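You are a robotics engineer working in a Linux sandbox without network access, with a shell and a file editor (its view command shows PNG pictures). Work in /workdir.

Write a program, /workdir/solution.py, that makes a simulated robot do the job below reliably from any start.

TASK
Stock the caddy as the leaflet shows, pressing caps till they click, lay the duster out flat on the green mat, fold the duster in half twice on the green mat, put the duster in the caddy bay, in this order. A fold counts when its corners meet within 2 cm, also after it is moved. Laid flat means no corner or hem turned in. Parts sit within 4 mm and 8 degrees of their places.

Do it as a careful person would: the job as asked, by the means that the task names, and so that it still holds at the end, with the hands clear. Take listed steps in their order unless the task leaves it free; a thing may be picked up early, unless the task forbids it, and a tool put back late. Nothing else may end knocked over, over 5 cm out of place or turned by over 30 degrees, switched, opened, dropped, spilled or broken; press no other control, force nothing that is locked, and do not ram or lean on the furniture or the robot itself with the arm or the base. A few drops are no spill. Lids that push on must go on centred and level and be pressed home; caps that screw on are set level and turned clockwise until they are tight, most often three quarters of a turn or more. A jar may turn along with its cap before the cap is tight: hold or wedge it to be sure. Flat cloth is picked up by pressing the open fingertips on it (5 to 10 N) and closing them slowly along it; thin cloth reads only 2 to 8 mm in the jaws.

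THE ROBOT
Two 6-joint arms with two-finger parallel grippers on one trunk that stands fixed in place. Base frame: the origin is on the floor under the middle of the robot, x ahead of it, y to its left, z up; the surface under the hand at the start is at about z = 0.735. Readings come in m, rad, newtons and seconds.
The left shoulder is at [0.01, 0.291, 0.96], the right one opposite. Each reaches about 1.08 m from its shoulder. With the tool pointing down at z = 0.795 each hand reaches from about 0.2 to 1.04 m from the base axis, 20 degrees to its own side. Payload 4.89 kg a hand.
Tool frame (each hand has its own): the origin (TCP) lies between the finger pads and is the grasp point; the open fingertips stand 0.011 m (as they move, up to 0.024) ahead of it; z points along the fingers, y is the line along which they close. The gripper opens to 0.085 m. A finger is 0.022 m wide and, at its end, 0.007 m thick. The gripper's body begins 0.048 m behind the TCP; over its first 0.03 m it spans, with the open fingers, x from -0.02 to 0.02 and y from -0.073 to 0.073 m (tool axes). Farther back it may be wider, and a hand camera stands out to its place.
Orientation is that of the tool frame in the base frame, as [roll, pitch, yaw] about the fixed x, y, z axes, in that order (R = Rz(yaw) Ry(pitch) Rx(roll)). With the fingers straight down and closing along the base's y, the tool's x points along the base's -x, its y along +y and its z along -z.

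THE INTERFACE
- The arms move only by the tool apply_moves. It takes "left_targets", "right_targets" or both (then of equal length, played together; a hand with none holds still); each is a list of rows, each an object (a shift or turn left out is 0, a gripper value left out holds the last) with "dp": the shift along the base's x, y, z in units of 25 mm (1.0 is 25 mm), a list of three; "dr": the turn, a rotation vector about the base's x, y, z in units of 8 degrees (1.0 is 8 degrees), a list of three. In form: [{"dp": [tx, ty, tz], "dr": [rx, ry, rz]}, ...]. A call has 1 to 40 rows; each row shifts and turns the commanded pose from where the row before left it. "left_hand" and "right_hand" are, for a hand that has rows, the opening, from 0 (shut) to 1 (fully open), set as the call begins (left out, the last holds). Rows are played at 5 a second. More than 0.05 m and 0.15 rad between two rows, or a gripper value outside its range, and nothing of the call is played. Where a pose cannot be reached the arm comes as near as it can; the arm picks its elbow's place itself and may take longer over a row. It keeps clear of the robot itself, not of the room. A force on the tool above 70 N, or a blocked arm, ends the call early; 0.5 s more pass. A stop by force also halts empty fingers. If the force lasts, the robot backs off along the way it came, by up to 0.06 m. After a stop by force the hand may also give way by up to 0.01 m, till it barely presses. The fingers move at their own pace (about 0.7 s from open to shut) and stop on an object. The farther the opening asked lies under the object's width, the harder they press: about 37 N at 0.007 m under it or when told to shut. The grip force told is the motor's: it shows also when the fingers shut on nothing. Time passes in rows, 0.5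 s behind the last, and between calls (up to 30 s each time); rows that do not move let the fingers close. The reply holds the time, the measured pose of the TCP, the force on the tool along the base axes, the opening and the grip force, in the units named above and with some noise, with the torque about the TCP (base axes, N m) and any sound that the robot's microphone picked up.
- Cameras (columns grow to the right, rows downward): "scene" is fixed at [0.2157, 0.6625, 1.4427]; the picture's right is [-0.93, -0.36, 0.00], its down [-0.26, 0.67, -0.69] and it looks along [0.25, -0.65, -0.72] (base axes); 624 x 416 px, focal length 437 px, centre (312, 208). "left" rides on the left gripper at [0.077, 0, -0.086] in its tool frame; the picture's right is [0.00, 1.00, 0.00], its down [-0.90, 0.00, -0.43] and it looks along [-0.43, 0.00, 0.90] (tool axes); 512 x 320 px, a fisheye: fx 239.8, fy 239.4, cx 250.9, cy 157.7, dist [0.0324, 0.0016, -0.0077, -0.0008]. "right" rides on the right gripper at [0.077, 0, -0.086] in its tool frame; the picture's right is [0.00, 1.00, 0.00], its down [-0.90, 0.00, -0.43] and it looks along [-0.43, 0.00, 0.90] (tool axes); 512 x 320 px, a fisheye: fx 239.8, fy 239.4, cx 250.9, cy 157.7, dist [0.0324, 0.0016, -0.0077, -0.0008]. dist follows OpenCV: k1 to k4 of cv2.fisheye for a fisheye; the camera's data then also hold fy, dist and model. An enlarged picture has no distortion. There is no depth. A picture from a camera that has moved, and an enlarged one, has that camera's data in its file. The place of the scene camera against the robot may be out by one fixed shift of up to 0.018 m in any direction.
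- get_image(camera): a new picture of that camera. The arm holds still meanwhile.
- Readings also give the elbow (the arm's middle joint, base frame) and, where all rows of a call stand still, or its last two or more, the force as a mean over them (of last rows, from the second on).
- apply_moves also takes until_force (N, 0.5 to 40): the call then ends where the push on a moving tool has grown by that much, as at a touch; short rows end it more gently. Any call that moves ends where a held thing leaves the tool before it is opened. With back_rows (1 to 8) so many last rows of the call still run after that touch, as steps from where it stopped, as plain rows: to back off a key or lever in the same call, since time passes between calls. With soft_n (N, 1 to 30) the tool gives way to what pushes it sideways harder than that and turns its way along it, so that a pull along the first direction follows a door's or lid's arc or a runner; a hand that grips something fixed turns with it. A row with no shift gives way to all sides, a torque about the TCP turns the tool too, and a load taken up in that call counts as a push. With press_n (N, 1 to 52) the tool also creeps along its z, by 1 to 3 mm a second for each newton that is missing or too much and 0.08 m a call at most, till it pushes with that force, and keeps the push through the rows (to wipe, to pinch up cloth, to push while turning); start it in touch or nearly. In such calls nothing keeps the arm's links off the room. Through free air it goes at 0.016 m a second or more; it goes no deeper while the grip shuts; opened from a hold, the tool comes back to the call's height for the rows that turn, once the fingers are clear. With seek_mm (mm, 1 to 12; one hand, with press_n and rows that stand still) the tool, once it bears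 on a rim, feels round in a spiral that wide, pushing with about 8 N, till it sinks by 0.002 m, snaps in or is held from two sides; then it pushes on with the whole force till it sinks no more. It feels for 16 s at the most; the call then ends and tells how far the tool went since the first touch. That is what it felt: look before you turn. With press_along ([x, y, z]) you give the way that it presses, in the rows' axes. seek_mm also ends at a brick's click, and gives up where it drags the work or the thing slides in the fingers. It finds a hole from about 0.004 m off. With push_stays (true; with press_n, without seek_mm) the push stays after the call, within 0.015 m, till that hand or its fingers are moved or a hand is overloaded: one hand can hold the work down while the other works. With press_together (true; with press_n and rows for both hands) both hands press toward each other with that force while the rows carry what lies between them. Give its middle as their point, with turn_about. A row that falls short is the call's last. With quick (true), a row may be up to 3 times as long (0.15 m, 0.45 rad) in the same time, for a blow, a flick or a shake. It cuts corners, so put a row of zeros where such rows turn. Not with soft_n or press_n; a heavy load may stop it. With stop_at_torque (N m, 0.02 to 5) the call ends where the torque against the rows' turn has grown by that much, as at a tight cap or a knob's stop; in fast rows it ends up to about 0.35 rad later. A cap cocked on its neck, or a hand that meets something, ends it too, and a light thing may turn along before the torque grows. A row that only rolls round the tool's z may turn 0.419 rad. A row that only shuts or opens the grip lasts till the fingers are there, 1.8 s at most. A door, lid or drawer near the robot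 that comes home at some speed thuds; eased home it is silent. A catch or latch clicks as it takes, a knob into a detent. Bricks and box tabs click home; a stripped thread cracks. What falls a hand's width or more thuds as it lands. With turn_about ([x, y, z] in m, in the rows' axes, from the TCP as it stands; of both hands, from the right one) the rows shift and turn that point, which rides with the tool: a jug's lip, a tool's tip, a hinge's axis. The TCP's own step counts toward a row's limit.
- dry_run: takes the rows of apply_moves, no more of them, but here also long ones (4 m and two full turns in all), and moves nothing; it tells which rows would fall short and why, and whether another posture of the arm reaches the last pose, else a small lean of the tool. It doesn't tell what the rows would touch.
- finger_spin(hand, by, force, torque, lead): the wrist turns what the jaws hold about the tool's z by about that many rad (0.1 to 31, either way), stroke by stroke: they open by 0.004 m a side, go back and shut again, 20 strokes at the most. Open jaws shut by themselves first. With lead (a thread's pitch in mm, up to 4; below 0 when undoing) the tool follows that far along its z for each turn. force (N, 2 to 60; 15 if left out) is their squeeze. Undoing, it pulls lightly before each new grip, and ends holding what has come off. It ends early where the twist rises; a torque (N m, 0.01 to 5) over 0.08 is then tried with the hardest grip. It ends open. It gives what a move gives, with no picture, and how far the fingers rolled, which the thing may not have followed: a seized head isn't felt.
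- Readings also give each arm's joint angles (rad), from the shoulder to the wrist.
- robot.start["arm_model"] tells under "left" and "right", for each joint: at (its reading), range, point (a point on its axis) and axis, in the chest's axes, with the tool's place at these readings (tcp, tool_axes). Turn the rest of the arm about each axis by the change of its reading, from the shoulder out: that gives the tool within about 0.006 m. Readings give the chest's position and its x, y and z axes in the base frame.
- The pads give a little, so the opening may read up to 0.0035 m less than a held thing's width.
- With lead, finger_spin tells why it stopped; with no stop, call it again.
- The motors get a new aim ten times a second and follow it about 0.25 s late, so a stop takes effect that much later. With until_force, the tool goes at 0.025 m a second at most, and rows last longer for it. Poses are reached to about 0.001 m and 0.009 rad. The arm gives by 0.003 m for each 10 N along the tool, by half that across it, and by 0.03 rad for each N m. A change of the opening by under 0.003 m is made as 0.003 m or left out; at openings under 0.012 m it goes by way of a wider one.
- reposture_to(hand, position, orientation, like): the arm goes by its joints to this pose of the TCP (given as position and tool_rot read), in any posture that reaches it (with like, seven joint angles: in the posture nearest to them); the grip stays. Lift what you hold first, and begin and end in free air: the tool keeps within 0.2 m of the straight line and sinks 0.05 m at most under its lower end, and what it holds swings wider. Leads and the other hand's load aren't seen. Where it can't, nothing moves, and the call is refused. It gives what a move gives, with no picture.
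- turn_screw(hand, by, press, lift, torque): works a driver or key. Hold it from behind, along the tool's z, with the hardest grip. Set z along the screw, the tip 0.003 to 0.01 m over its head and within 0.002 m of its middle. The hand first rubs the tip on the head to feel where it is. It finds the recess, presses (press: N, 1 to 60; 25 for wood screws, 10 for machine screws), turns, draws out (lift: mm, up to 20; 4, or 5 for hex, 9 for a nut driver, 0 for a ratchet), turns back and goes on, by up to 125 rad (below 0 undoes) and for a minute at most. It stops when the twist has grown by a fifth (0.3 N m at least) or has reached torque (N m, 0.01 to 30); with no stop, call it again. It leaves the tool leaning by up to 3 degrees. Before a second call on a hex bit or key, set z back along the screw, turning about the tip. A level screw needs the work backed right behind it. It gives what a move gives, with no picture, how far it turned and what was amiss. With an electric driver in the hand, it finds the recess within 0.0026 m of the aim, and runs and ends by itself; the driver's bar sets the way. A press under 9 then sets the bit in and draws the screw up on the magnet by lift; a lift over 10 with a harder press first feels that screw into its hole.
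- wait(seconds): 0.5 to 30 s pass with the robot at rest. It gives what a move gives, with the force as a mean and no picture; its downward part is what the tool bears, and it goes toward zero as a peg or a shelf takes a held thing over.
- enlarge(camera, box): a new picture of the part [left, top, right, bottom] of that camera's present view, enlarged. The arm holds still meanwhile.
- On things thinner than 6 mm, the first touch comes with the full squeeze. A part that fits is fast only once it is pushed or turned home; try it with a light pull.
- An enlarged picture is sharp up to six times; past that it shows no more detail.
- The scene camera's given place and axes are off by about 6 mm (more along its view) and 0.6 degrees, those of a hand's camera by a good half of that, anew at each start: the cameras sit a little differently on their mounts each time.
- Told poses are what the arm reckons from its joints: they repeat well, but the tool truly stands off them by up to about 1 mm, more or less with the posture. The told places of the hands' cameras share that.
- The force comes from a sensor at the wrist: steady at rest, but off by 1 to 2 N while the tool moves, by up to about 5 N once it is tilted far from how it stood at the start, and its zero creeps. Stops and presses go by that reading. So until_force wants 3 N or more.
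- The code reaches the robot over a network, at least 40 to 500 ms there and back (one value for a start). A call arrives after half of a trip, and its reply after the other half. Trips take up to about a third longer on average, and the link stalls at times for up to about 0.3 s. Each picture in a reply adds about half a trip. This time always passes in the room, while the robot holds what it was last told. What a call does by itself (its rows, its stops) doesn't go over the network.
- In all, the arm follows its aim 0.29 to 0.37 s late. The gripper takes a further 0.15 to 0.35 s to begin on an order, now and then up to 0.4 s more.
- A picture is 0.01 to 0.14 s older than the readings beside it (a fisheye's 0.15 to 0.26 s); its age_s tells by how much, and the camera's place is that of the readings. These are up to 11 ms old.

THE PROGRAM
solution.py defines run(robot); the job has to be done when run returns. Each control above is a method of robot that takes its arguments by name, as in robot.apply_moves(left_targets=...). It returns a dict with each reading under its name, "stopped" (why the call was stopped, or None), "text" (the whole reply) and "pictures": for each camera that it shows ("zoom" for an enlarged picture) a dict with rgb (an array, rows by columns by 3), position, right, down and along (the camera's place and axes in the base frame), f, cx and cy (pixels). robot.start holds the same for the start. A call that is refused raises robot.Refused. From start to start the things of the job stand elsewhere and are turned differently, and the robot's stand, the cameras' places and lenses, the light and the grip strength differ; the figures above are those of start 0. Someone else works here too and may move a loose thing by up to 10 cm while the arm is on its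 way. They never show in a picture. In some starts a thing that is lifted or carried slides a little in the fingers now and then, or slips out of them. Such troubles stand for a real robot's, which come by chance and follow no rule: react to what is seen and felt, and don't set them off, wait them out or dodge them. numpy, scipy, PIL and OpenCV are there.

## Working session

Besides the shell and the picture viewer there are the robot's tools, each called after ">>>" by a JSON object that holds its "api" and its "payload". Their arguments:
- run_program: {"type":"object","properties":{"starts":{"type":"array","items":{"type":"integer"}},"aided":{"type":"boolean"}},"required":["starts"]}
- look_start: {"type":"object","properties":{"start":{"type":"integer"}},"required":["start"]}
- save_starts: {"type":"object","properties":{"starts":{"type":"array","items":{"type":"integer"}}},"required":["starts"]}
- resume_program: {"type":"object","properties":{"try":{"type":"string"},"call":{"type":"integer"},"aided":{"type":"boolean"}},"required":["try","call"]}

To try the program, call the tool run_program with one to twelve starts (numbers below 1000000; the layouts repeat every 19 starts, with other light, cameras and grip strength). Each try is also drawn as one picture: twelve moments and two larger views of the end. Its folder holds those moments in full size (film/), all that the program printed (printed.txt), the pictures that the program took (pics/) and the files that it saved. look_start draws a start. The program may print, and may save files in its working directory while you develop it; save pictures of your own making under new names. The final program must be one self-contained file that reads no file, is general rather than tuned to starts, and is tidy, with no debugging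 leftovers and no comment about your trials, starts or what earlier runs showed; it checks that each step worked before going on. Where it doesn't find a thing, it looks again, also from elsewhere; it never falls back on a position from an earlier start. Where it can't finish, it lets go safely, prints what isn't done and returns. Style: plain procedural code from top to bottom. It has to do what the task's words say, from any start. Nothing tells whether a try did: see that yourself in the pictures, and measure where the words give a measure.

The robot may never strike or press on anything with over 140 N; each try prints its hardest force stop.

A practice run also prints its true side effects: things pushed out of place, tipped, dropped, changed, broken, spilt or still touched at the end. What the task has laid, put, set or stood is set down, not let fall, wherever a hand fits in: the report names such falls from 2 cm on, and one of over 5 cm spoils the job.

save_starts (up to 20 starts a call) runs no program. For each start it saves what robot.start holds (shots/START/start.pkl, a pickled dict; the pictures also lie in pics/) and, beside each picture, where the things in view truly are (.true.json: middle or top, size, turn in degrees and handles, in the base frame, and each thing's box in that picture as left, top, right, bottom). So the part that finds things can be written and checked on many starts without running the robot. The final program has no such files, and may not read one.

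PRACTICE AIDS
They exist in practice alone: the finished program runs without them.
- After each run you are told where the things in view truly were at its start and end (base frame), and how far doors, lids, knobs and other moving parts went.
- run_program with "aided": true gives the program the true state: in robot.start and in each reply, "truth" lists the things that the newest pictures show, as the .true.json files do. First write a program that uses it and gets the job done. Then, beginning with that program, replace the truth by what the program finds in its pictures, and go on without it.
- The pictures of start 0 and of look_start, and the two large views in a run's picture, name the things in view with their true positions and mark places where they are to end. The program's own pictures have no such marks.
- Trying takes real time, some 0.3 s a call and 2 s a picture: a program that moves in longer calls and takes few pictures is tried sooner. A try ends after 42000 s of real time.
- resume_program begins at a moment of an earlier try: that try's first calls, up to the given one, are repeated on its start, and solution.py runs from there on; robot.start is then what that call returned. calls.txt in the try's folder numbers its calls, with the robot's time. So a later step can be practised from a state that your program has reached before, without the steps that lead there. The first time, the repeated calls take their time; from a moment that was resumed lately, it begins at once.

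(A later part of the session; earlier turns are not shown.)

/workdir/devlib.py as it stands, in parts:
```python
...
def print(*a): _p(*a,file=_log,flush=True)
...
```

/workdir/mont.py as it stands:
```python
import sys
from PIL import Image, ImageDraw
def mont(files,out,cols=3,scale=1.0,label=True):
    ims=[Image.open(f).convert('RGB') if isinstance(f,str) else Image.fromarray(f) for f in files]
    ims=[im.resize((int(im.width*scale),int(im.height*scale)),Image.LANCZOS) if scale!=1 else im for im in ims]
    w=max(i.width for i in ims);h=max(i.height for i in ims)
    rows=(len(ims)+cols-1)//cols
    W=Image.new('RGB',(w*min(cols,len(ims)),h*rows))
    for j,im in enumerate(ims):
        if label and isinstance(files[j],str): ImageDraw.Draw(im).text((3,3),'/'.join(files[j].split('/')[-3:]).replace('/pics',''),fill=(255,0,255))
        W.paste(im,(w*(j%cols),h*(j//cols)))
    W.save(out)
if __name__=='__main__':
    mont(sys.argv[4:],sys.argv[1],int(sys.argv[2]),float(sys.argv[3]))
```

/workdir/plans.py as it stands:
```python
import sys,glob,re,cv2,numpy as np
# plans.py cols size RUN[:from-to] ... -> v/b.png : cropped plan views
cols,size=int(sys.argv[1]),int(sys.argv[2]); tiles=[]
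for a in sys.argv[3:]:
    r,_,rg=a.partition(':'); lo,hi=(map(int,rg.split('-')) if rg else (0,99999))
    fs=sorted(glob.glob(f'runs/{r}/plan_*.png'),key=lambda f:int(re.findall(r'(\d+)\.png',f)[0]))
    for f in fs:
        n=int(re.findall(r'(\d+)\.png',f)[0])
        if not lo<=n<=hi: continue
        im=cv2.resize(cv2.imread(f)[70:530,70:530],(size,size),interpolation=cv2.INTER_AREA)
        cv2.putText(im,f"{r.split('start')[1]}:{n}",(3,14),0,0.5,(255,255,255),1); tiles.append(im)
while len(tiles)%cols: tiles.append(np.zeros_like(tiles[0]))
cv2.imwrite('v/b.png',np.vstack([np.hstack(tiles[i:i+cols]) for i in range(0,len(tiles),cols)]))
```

View /workdir/v/b.png

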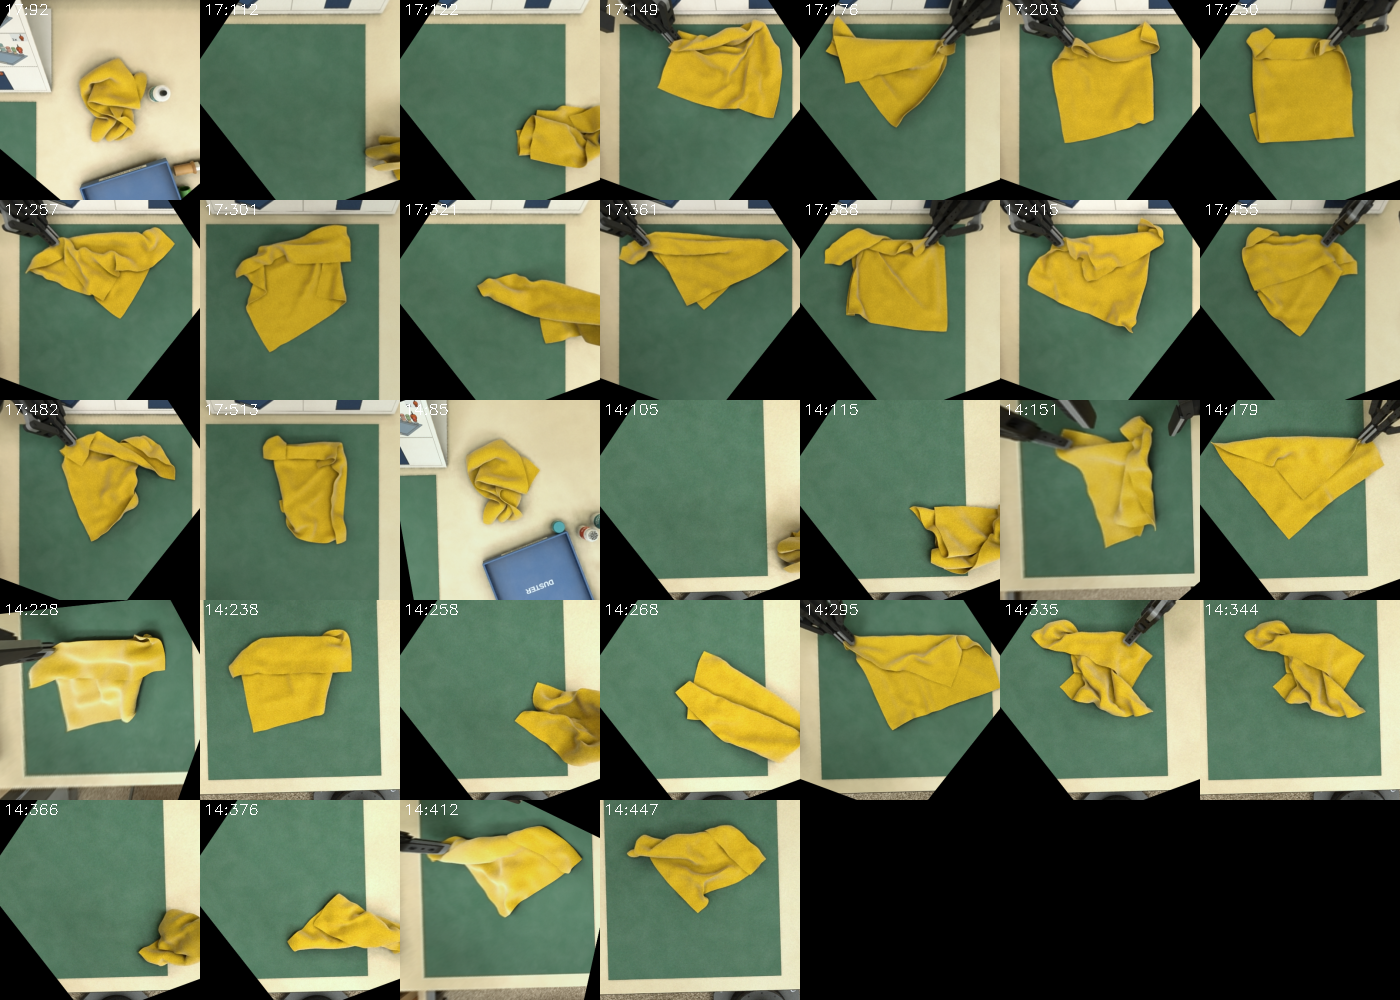

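```bash
cd /workdir && grep -h -B2 -A2 STOP runs/059_start13/log.txt | cut -c1-260 | head -14; grep -h STOP runs/059*/log.txt | cut -d']' -f2 | cut -c1-120 | sed -E 's/[0-9]+/N/g' | sort | uniq -c; sed -n '125,133p' runs/059_start13/calls.txt | cut -c1-200; cat > satstat.py <<'E'
import glob,cv2,numpy as np,sys
from scipy import ndimage
rows=[]
for f in sorted(glob.glob('runs/05[679]*/plan_*.png')):
    im=cv2.imread(f).astype(np.float32); h,s,v=np.moveaxis(cv2.cvtColor(cv2.GaussianBlur(im,(3,3),0),cv2.COLOR_BGR2HSV),-1,0)
    y=(h>38)&(h<64)&(v>20); c=ndimage.binary_opening(y&(s>0.42),iterations=3); t=ndimage.binary_opening(y&~ndimage.binary_dilation(ndimage.binary_fill_holes(c),iterations=4),iterations=2)
    if c.sum()>4000: rows.append((f,np.median(s[c]),np.percentile(s[ndimage.binary_fill_holes(c)],2),*(np.percentile(s[t],[50,99]) if t.sum()>2000 else (0,0))))
a=np.array([r[1:] for r in rows]); print(len(a)); print(np.percentile(a,[0,1,5,50,95,99,100],axis=0).round(2))
for k in np.argsort(a[:,0])[:8]: print(rows[k][0],a[k].round(2))
for k in np.argsort(-a[:,2])[:4]: print(rows[k][0],a[k].round(2))
E
python3 satstat.py
```

```text
[170 w552 c120] HELD right False 0.37
[170 w552 c120] take left 0 [0.568 0.205]
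[183 w648 c129] STOP stopped in row 1 (left hand): the held thing left the tool; the commanded pose is now the measured one
[186 w662 c130] pinched ['left'] [0.0] [0.7648]
[191 w703 c133] take left 1 [0.563 0.19 ]
--
[237 w1050 c169] HELD left True 0.45
[237 w1050 c169] take right 0 [0.582 0.188]
[255 w1135 c178] STOP stopped in row 1 (right hand): the held thing left the tool; the commanded pose is now the measured one
[258 w1144 c179] pinched ['right'] [0.002] [0.7651]
[266 w1186 c182] span 0.267 [ 0.4 -3.4 -1.1] [0.6 3.9 1.8] 0.0016 0.002
--
[892 w3641 c530] HELD right True 0.44
[892 w3641 c530] take left 0 [0.549 0.291]
      5  STOP stopped in row N (left hand): the held thing left the tool; the commanded pose is now the measured one
      7  STOP stopped in row N (right hand): the held thing left the tool; the commanded pose is now the measured one
125 178.7 s apply_moves
126 180.1 s apply_moves
127 181.5 s apply_moves
128 182.9 s apply_moves
129 184.1 s apply_moves
130 185.5 s apply_moves
131 187.1 s apply_moves
132 189.1 s apply_moves
133 191.3 s apply_moves
654
[[0.58 0.34 0.15 0.24]
 [0.64 0.43 0.18 0.25]
 [0.74 0.47 0.2  0.26]
 [0.82 0.53 0.24 0.29]
 [0.84 0.66 0.27 0.34]
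 [0.85 0.68 0.27 0.38]
 [0.86 0.68 0.29 0.44]]
runs/059_start14/plan_228.png [0.58 0.34 0.24 0.38]
runs/059_start13/plan_579.png [0.6  0.42 0.23 0.41]
runs/059_start13/plan_503.png [0.61 0.43 0.23 0.44]
runs/059_start13/plan_427.png [0.62 0.39 0.24 0.42]
runs/059_start30/plan_257.png [0.63 0.49 0.23 0.29]
runs/059_start26/plan_483.png [0.64 0.5  0.22 0.27]
runs/059_start30/plan_356.png [0.64 0.44 0.21 0.28]
runs/059_start13/plan_313.png [0.65 0.51 0.24 0.35]
runs/057_start21/plan_365.png [0.85 0.48 0.29 0.35]
runs/057_start21/plan_833.png [0.85 0.53 0.29 0.34]
runs/057_start21/plan_385.png [0.8  0.49 0.27 0.32]
runs/057_start42/plan_534.png [0.8  0.49 0.27 0.3 ]
```

```bash
cd /workdir && python3 plans.py 8 175 059_start13:385-600 059_start18:430-560 059_start6:360-740 059_start8:455-600
```

```text
(no output)
```

View /workdir/v/b.png

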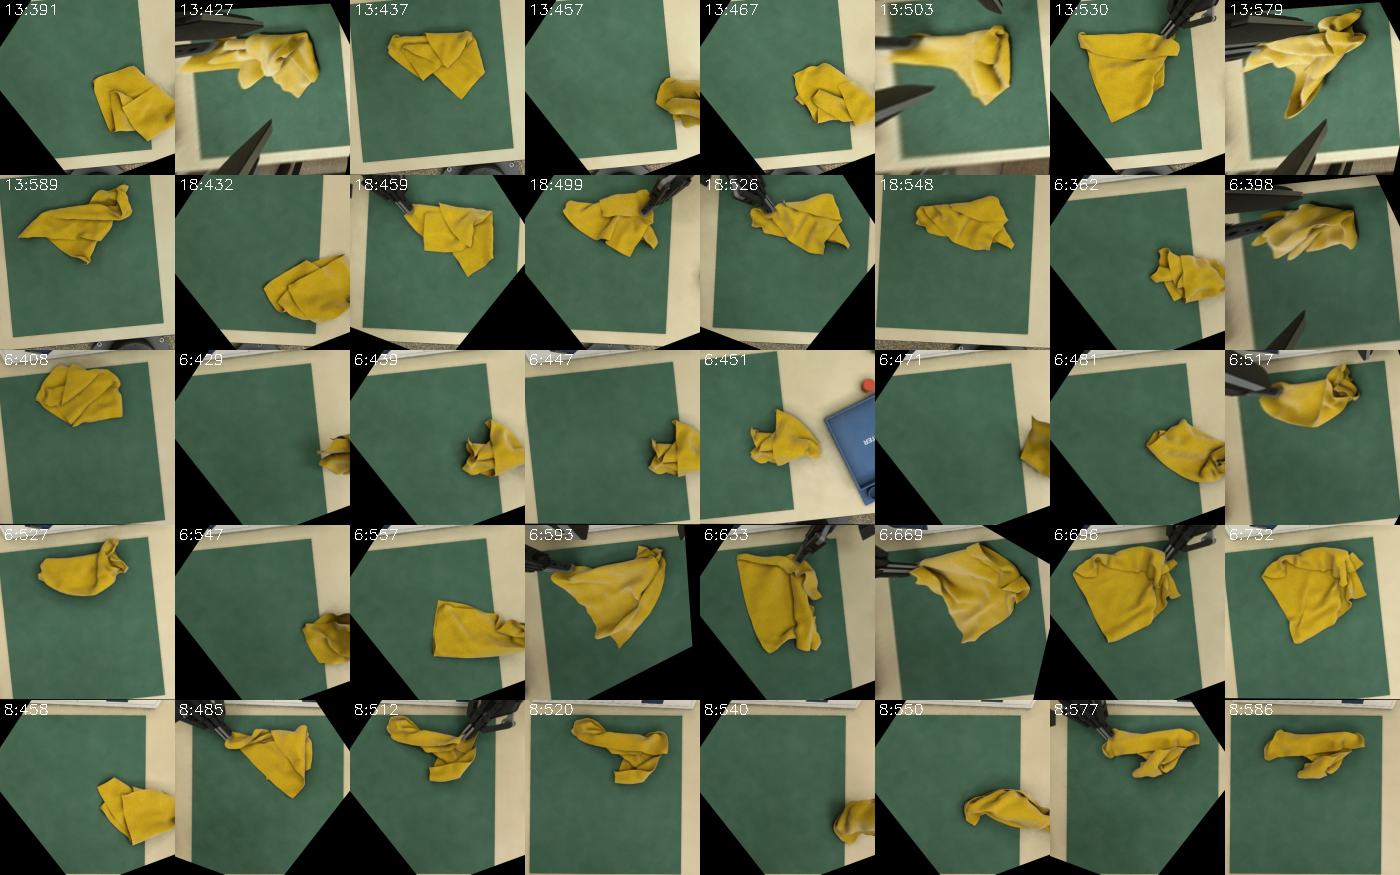

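```bash
cd /workdir && cat vw.py devlib.py | head -40; grep -h DRY runs/059_start13/log.txt | sed -n '1,6p' | cut -c1-200; for s in 13 14 6 17 18 8; do grep -h " mat \[" runs/059_start$s/log.txt | tail -1; done
```

```text
import pickle,glob,cv2,numpy as np
from mont import mont
import solution as S
def load(f,mount=None):
    d=pickle.load(open(f,'rb')); d['rgb']=cv2.imdecode(d['png'],1); d['colour']=d['rgb'].astype(np.float32); d['file']=f
    hand=min(('left','right'),key=lambda h:np.linalg.norm(np.array(d['now'][h+'_position'])-d['position'])); d['hand']=hand
    d['colour']=d['colour']*d['balance'][hand]
    return S.corrected(d,d['mount'][hand] if mount is None else mount)
def views(run,tag=''):
    return [v for v in map(load,sorted(glob.glob(f'runs/{run}/views/*.pkl'))) if v['tag'].startswith(tag)]
RUNS=[r.split('/')[-1] for r in sorted(glob.glob('runs/013_*'))]
import numpy as np, time, pickle, cv2, os
from PIL import Image
from scipy.spatial.transform import Rotation as Ro
S={}
def begin(robot):
    S['robot']=robot; S['r']=robot.start; S['truth']={}; S['n']=0; S['t0']=time.time()
    note(robot.start)
def note(r):
    if 'left_position' in r: S['r']=r
    for t in r.get('truth') or []: S['truth'][t['name']]=t
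    return r
def pos(h): return np.array(S['r'][h+'_position'],float)
def rot(h): return Ro.from_euler('xyz',S['r'][h+'_tool_rot']).as_matrix()
def force(h): return np.array(S['r'][h+'_force'],float)
def width(h): return S['r'][h+'_gripper_width']
def Rz(a): return Ro.from_rotvec([0,0,a]).as_matrix()
def Ry(a): return Ro.from_rotvec([0,a,0]).as_matrix()
def Rx(a): return Ro.from_rotvec([a,0,0]).as_matrix()
DOWN=np.diag([-1.,1,-1])
def down(yaw=0,pitch=0,roll=0): return Rz(yaw)@Ry(-pitch)@Rx(roll)@DOWN
def row(dp,dr=(0,0,0)): return {'dp':[float(v)/0.025 for v in dp],'dr':[float(v)/np.radians(8) for v in dr]}
def play(**k):
    r=note(S['robot'].apply_moves(**k))
    if r['stopped'] and 'as was asked' not in r['stopped']: print('STOPPED',r['stopped'][:90])
    for l in r['text'].split('\n'):
        if not l.startswith(('t:','left_','right_','chest','stopped','left joints allow','right joints allow')): print('  TXT',l[:200])
    return r
def go(h,p=None,R=None,step=0.045,turn=0.14,grip=None,**k):
    return both({h:(p,R)},step,turn,{h:grip},**k)
[101 w134 c76] DRY right hand would fall short: row 3 (row 3: joint 3 at its end (1 is at the shoulder); short by 0.122 m and 0.105 rad; no clear posture reach
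[101 w134 c77] DRY right hand would fall short: row 3 (row 3: joint 3 at its end (1 is at the shoulder); short by 0.127 m and 0.175 rad; no clear posture reach
[101 w135 c78] DRY right hand would fall short: row 3 (row 3: joint 3 at its end (1 is at the shoulder); short by 0.087 m and 0.314 rad; no clear posture reach
[101 w135 c79] DRY right hand would fall short: row 3, 4 (row 3: joint 3 at its end (1 is at the shoulder); short by 0.01 m and 0.035 rad; no clear posture rea
[101 w136 c80] DRY right hand would fall short: row 5 (row 5: joint 3 at its end (1 is at the shoulder); short by 0.021 m and 0.14 rad; no clear posture reache
[101 w136 c81] DRY right hand would fall short: row 3 (row 3: joint 3 at its end (1 is at the shoulder); short by 0.122 m and 0.105 rad; no clear posture reach
[33 w36 c29] mat [0.612 0.287 0.737] [416. 395.] 5.4
[45 w52 c29] mat [0.603 0.315 0.737] [416. 395.] 1.5
[34 w34 c29] mat [0.49  0.339 0.737] [405. 398.] 6.3
[35 w35 c29] mat [0.496 0.191 0.737] [392. 394.] -0.0
[42 w43 c29] mat [0.652 0.188 0.737] [397. 416.] 87.2
[34 w38 c29] mat [0.506 0.304 0.737] [396. 407.] 89.5
```

```bash
cd /workdir && wc -l src/*.py && cat src/p4_fold.py
```

```text
    86 src/dev_head.py
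    30 src/m_data.py
    16 src/m_fold.py
     9 src/m_full.py
    34 src/m_lift.py
    12 src/m_loop.py
    39 src/m_move.py
     1 src/m_none.py
    30 src/m_pics.py
    51 src/m_scoop.py
    51 src/m_scoop049.py
    10 src/m_spread.py
     8 src/m_stock.py
    48 src/m_tent.py
    18 src/m_two.py
    26 src/m_x.py
   323 src/old_air.py
   358 src/p1_base.py
   622 src/p2_parts.py
   484 src/p3_cloth.py
   216 src/p4_fold.py
    43 src/p5_run.py
    22 src/x_head.py
  2537 total
# ---------------------------------------------------------------- folding and packing

def fold_once(rim, tries):
    """Pinch the middles of the near and far hems, lift until the halves hang together, and draw them out to the right."""
    ahead = heading(bot["mat"]["yaw"])
    rightward = np.cross(ahead, UP)
    near, far, along = midline(rim, ahead)
    bot["open"] = -rightward
    inset = 0.02 + 0.005 * (tries % 2)
    if not pinch({"left": pose(far - inset * along + 0.036 * UP, bearing(along)),
                  "right": pose(near + inset * along + 0.036 * UP, bearing(along))}):
        return
    grips = {hand: here(hand) for hand in SIDE}
    crests = {hand: fingertips(grips[hand]) - 0.018 * tool_axes(grips[hand])[:, 2] for hand in SIDE}
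    middle = (crests["left"] + crests["right"]) / 2
    swing = wrap(bearing(ahead) - bearing(along))

    def held(across, height, tip):
        turn = Rotation.from_rotvec(tip * ahead) * Rotation.from_rotvec(swing * UP)
        return {hand: carried(grips[hand], middle, mat_point(0.0, across, MAT_TOP + height), turn.as_rotvec()) for hand in SIDE}

    if carry({hand: shifted(grips[hand], 0.15 * UP) for hand in SIDE}, held(0.07, 0.175, 0.0), held(0.06, 0.15, 0.0),
             held(0.0, 0.11, 0.15), held(-0.092, 0.035, 0.5), held(-0.10, 0.025, 0.5), step=0.012):
        slip_off(list(SIDE), 0.04 * rightward)


def slip_off(hands, run):
    """Open the fingers and draw them off a fold level, which tips it over flat."""
    set_jaws({hand: gap(hand) + 0.012 for hand in hands})
    away = {hand: shifted(here(hand), run + 0.004 * UP) for hand in hands}
    play(route([away, {hand: shifted(away[hand], 0.06 * UP) for hand in hands}], step=0.012))
    play(route([{hand: raised(here(hand), CLEAR) for hand in hands}]))


def fold_again(rim, tries):
    """Turn the strip's near end over onto the far one.

    The right hand lifts it by the fold until it stands as a triangle, and the left one takes its loose corners by their faces."""
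    along = midline(rim, heading(bot["mat"]["yaw"]))[2]
    leftward = np.cross(UP, along)
    corners = sorted((at_height(corner, MAT_TOP + 0.002) for corner in frame_of(rim)), key=lambda corner: corner @ leftward)
    (start, end), (near, far) = (sorted(pair, key=lambda corner: corner @ along) for pair in (corners[:2], corners[2:]))
    pivot, inset = (start + end) / 2 + 0.002 * leftward, 0.014 + 0.007 * (tries % 2)

    def at_fold(angle, roll):
        turn = Rotation.from_rotvec(roll * (np.sin(angle) * leftward - np.cos(angle) * along))
        spoke, liked = turn.apply(-along), np.sin(SCOOP_LEAN) * leftward - np.cos(SCOOP_LEAN) * UP
        fingers = unit(liked - 0.6 * (liked @ spoke) * spoke)
        closing = unit(np.cross(spoke, fingers))
        return {"right": pose_from(pivot + (length(end - start) / 2 - inset - 0.004 * (roll > 2)) * spoke - 0.024 * fingers,
                                   np.array([np.cross(closing, fingers), closing, fingers]).T, np.pi / 2)}

    def at_hem(angle, roll, spot, lean):
        turn = Rotation.from_rotvec(roll * (np.sin(angle) * leftward - np.cos(angle) * along))
        return {"left": on_tips(pivot + turn.apply(near - spot[0] * leftward + spot[1] * along - pivot),
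                                bearing(turn.apply(-leftward)), lean[0] * along + lean[1] * leftward)}

    park("left")
    rising = [at_fold(np.pi / 4, roll) for roll in np.linspace(0.2, np.pi / 2, 5)]
    if not (scoop("right", at_height(start, MAT_TOP) + inset * along, leftward, 2, 0.005 + 0.003 * (tries % 3), np.pi)
            and carry(*rising[1:], step=0.012)):
        return
    log_truth("stood", "right")
    grip = at_hem(np.pi / 4, np.pi / 2, X["take"], (0.28, -0.28))["left"]
    stops = within_reach(*({"left": shifted(grip, -back * tool_axes(grip)[:, 2] + rise * UP)} for back, rise in ((0.03, 0.1), (0.03, 0.0), (0.0, 0.0))),
                         level_pads=True)
    if stops:
        move(stops[0], jaws={"left": 0.06})
        move(*stops[1:], step=0.015)
        for opening in (0.035, 0.014, 0.0):
            set_jaws({"left": opening})
    log("straddled", gap("left"), gap("right"))
    log_truth("straddled", "left")
    log_peek("left")
    course = ((0.95, 1.57, (0.2, -0.2)), (1.25, 1.57, (0.1, -0.1)), (1.57, 1.7, (0.0, 0.0)), (1.57, 2.1, (-0.2, 0.0)),
              (1.57, 2.5, (-0.3, 0.05)), (1.57, 2.8, (-0.3, 0.15)), (1.57, 3.01, (-0.3, 0.2)))
    if holds_cloth("left") and carry(*(at_fold(angle, roll) | at_hem(angle, roll, X["put"], lean) for angle, roll, lean in course), step=0.012):
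        log_truth("placed", "left")
        log_peek("left")
        set_jaws({"left": 0.06})
        log_truth("released", "left")
        move({"left": shifted(here("left"), 0.05 * UP)}, {"left": pose(at_height(here("left") + 0.06 * np.eye(6)[1], 0.92), here("left")[3])}, step=0.02)
        log_truth("released", "right")
    elif fingertips(here("left"))[2] < MAT_TOP + 0.03 or not stops:
        let_go("left")
        carry(*rising[::-1], step=0.012)


def drag_into_bay(rim, tries):
    """Take the packet by its closed corner and draw it over a corner of the bay, along the bay's diagonal."""
    park("left")
    clear_mat()
    frame = frame_of(rim)
    corner = frame[np.argmax(frame @ heading(bot["mat"]["yaw"] - 2.1)[:2])]
    inward = at_height(unit(frame.mean(0) - corner), 0.0)
    corner = at_height(corner, MAT_TOP) + inward * ((rim - corner) @ inward[:2]).min()
    if not scoop("right", corner, inward, 4, 0.005 + 0.003 * (tries % 3)):
        return
    bay, sockets = at_height(bot["caddy"]["place"], MAT_TOP), bearing(bot["caddy"]["axes"][:, 0])
    way = max((heading(sockets + turn) for turn in (-np.pi / 4, np.pi / 4)), key=lambda way: way @ (bay - corner))
    grip, bot["open"] = here("right"), -way
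    yaw = grip[3] + wrap(bearing(way) - bearing(-inward))
    if carry(*({"right": where} for where in (
            on_tips(corner + 0.05 * UP, grip[3], grip[4:]), on_tips(bay - 0.17 * way + 0.055 * UP, yaw, -SCOOP_LEAN * way),
            on_tips(bay - 0.05 * way + 0.055 * UP, yaw, -0.4 * way), on_tips(bay + 0.06 * way + 0.05 * UP, yaw, 0.2 * heading(sockets)),
            on_tips(bay + 0.092 * way + 0.034 * UP, yaw, 0.2 * heading(sockets)))), step=0.012):
        log_peek("right")
        slip_off(["right"], 0.015 * way)


def corner_height(rim):
    """How high the loose corners of the folded duster stand, from how far they loom beyond their places in a slanting view."""
    middle, way = at_height(rim.mean(0), MAT_TOP), bearing(bot["open"])
    park("left")
    set_jaws({"right": OPEN})
    view = look_from("right", middle, 0.45, way, 0.9, field=0.85)
    loom, eye = duster_outline(view, middle), view["origin"]
    heights = []
    for corner in frame_of(rim):
        if loom is not None and (corner - middle[:2]) @ bot["open"][:2] > 0.04:
            sight = unit(corner - eye[:2])
            near, far = (((points - eye[:2]) @ sight * (np.abs(cross(sight, points - corner)) < 0.02)).max() for points in (rim, loom))
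            heights.append((eye[2] - MAT_TOP) * (1 - near / far))
    log("heights", np.round(np.array(heights) * 1000))
    return max(heights, default=1.0)


def pack_duster():
    """Look at the duster, do the step that its state calls for, and so on until it lies folded in the bay."""
    stage, tries, spot = 0, 0, mat_point(0.18, -0.33)
    for _ in range(70):
        rim = view_duster(at_height(spot, MAT_TOP + 0.004 * stage), 0.42 if stage > 2 else 0.55)
        log_sides(rim, stage)
        if stage == 3 and np.abs(on_caddy(rim)).max() < 0.106 and folded(rim, 2):
            return
        reached = next((k for k in sorted({min(stage + 1, 3), stage, 1} - {0}, reverse=True) if folded(rim, k - 1) and on_mat(rim)), 0)
        stage, tries = (reached, 0) if reached != stage else (stage, tries + 1)
        if tries > 3:
            stage = 0
        log_stage(stage, tries)
        try:
            if stage:
                (fold_once, fold_again, drag_into_bay)[stage - 1](rim, tries)
            bot["lays"].append("folded" if stage else spread(rim))
        except RuntimeError as trouble:
            print("trying again:", trouble)
            log("TROUBLE", traceback.format_exc()[-400:])
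            bot["lays"].append("missed")
        set_down()
        spot = (mat_point(0.0, 0.0), mat_point(0.0, -0.03), mat_point(0.04, -0.03), bot["caddy"]["place"])[stage]
    raise RuntimeError("the duster won't come right")


# ---------------------------------------------------------------- moving the caddy

def see_caddy():
    go_and_face("right", bot["caddy"]["place"], 0.40, easy_yaw("right", bot["caddy"]["place"]))
    return track_caddy()


def carry_caddy(goal):
    """Take the caddy by a side wall, lift it a little and set it down as the goal stands."""
    caddy, pivot = bot["caddy"], np.array([0.025, 0.0, 0.0])
    facing = bearing(caddy["axes"][:, 0])
    turn = wrap(bearing(goal["axes"][:, 0]) - facing)
    start, end = point_of(caddy, pivot), at_height(point_of(goal, pivot), TABLE)
    easy = easy_yaw("right", (start + end) / 2) - turn / 2
    for side, (along, about) in [(side, way) for way in ((0.04, 0.0), (-0.01, np.pi)) for side in (1, -1)]:
        grip = pose(point_of(caddy, np.array([along, side * 0.0985, 0.034])), easy + wrap(facing + about - easy))
        stops = [{"right": carried(grip, start, start + min(1.0, 1.5 * share) * (end - start) + 0.021 * UP, share * turn * UP)}
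                 for share in np.linspace(0.0, 1.0, 7)]
        if reachable({"right": raised(grip, 0.90)}, *stops):
            break
    else:
        raise RuntimeError("the caddy is out of reach")
    move({"right": raised(grip, 0.90)}, {"right": shifted(grip, 0.03 * UP)}, jaws={"right": 0.016})
    feel({"right": grip}, 5)
    log("wall", side, along, round(turn, 2), (here("right") - grip)[:3].round(4), force("right"))
    if here("right")[2] < grip[2] + 0.008:
        set_jaws({"right": 0.0})
        log("wall gap", gap("right"), force("right"), bot["now"]["right_wrist_torque"])
        if gap("right") > 0.002 and move(stops[0], step=0.004):
            log_caddy_state()
            play(route(stops[1:], step=0.005, turn=0.04), until_force=15)
            log_caddy_state()
            feel({"right": raised(here("right"), grip[2] - 0.002)}, 8, 0.002)
            swung = here("right")[3] - grip[3]
            place = here("right")[:3] + spin(swung) @ (caddy["place"] - grip[:3])
            bot["caddy"] = thing(CADDY, at_height(place, caddy["place"][2]), spin(facing + swung))
    set_jaws({"right": 0.016})
    move({"right": shifted(here("right"), 0.04 * UP)}, step=0.015)
    move({"right": raised(here("right"), CLEAR)})


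def clear_mat():
    """Stand the caddy to the right of the mat, with a free corner of the bay toward it."""
    for _ in range(5):
        if not see_caddy():
            locate_caddy("right")
        facing = bearing(bot["caddy"]["axes"][:, 0])
        angle = min(bot["mat"]["yaw"] + np.radians([-60, -160]), key=lambda angle: abs(wrap(angle - facing)))
        place = bot["mat"]["middle"] + spin(bot["mat"]["yaw"]) @ [-0.075, -0.44, 0.0] - 0.025 * heading(angle)
        if length((place - bot["caddy"]["place"])[:2]) < 0.025 and abs(wrap(angle - facing)) < 0.2:
            return
        carry_caddy(thing(CADDY, place, spin(angle)))
    raise RuntimeError("the caddy can't be moved off the mat")


def put_caddy_back(home):
    for _ in range(3):
        if not see_caddy():
            return
        turn = wrap(bearing(home["axes"][:, 0]) - bearing(bot["caddy"]["axes"][:, 0]))
        if length((home["place"] - bot["caddy"]["place"])[:2]) < 0.025 and abs(turn) < 0.25:
            return
        carry_caddy(home)
```

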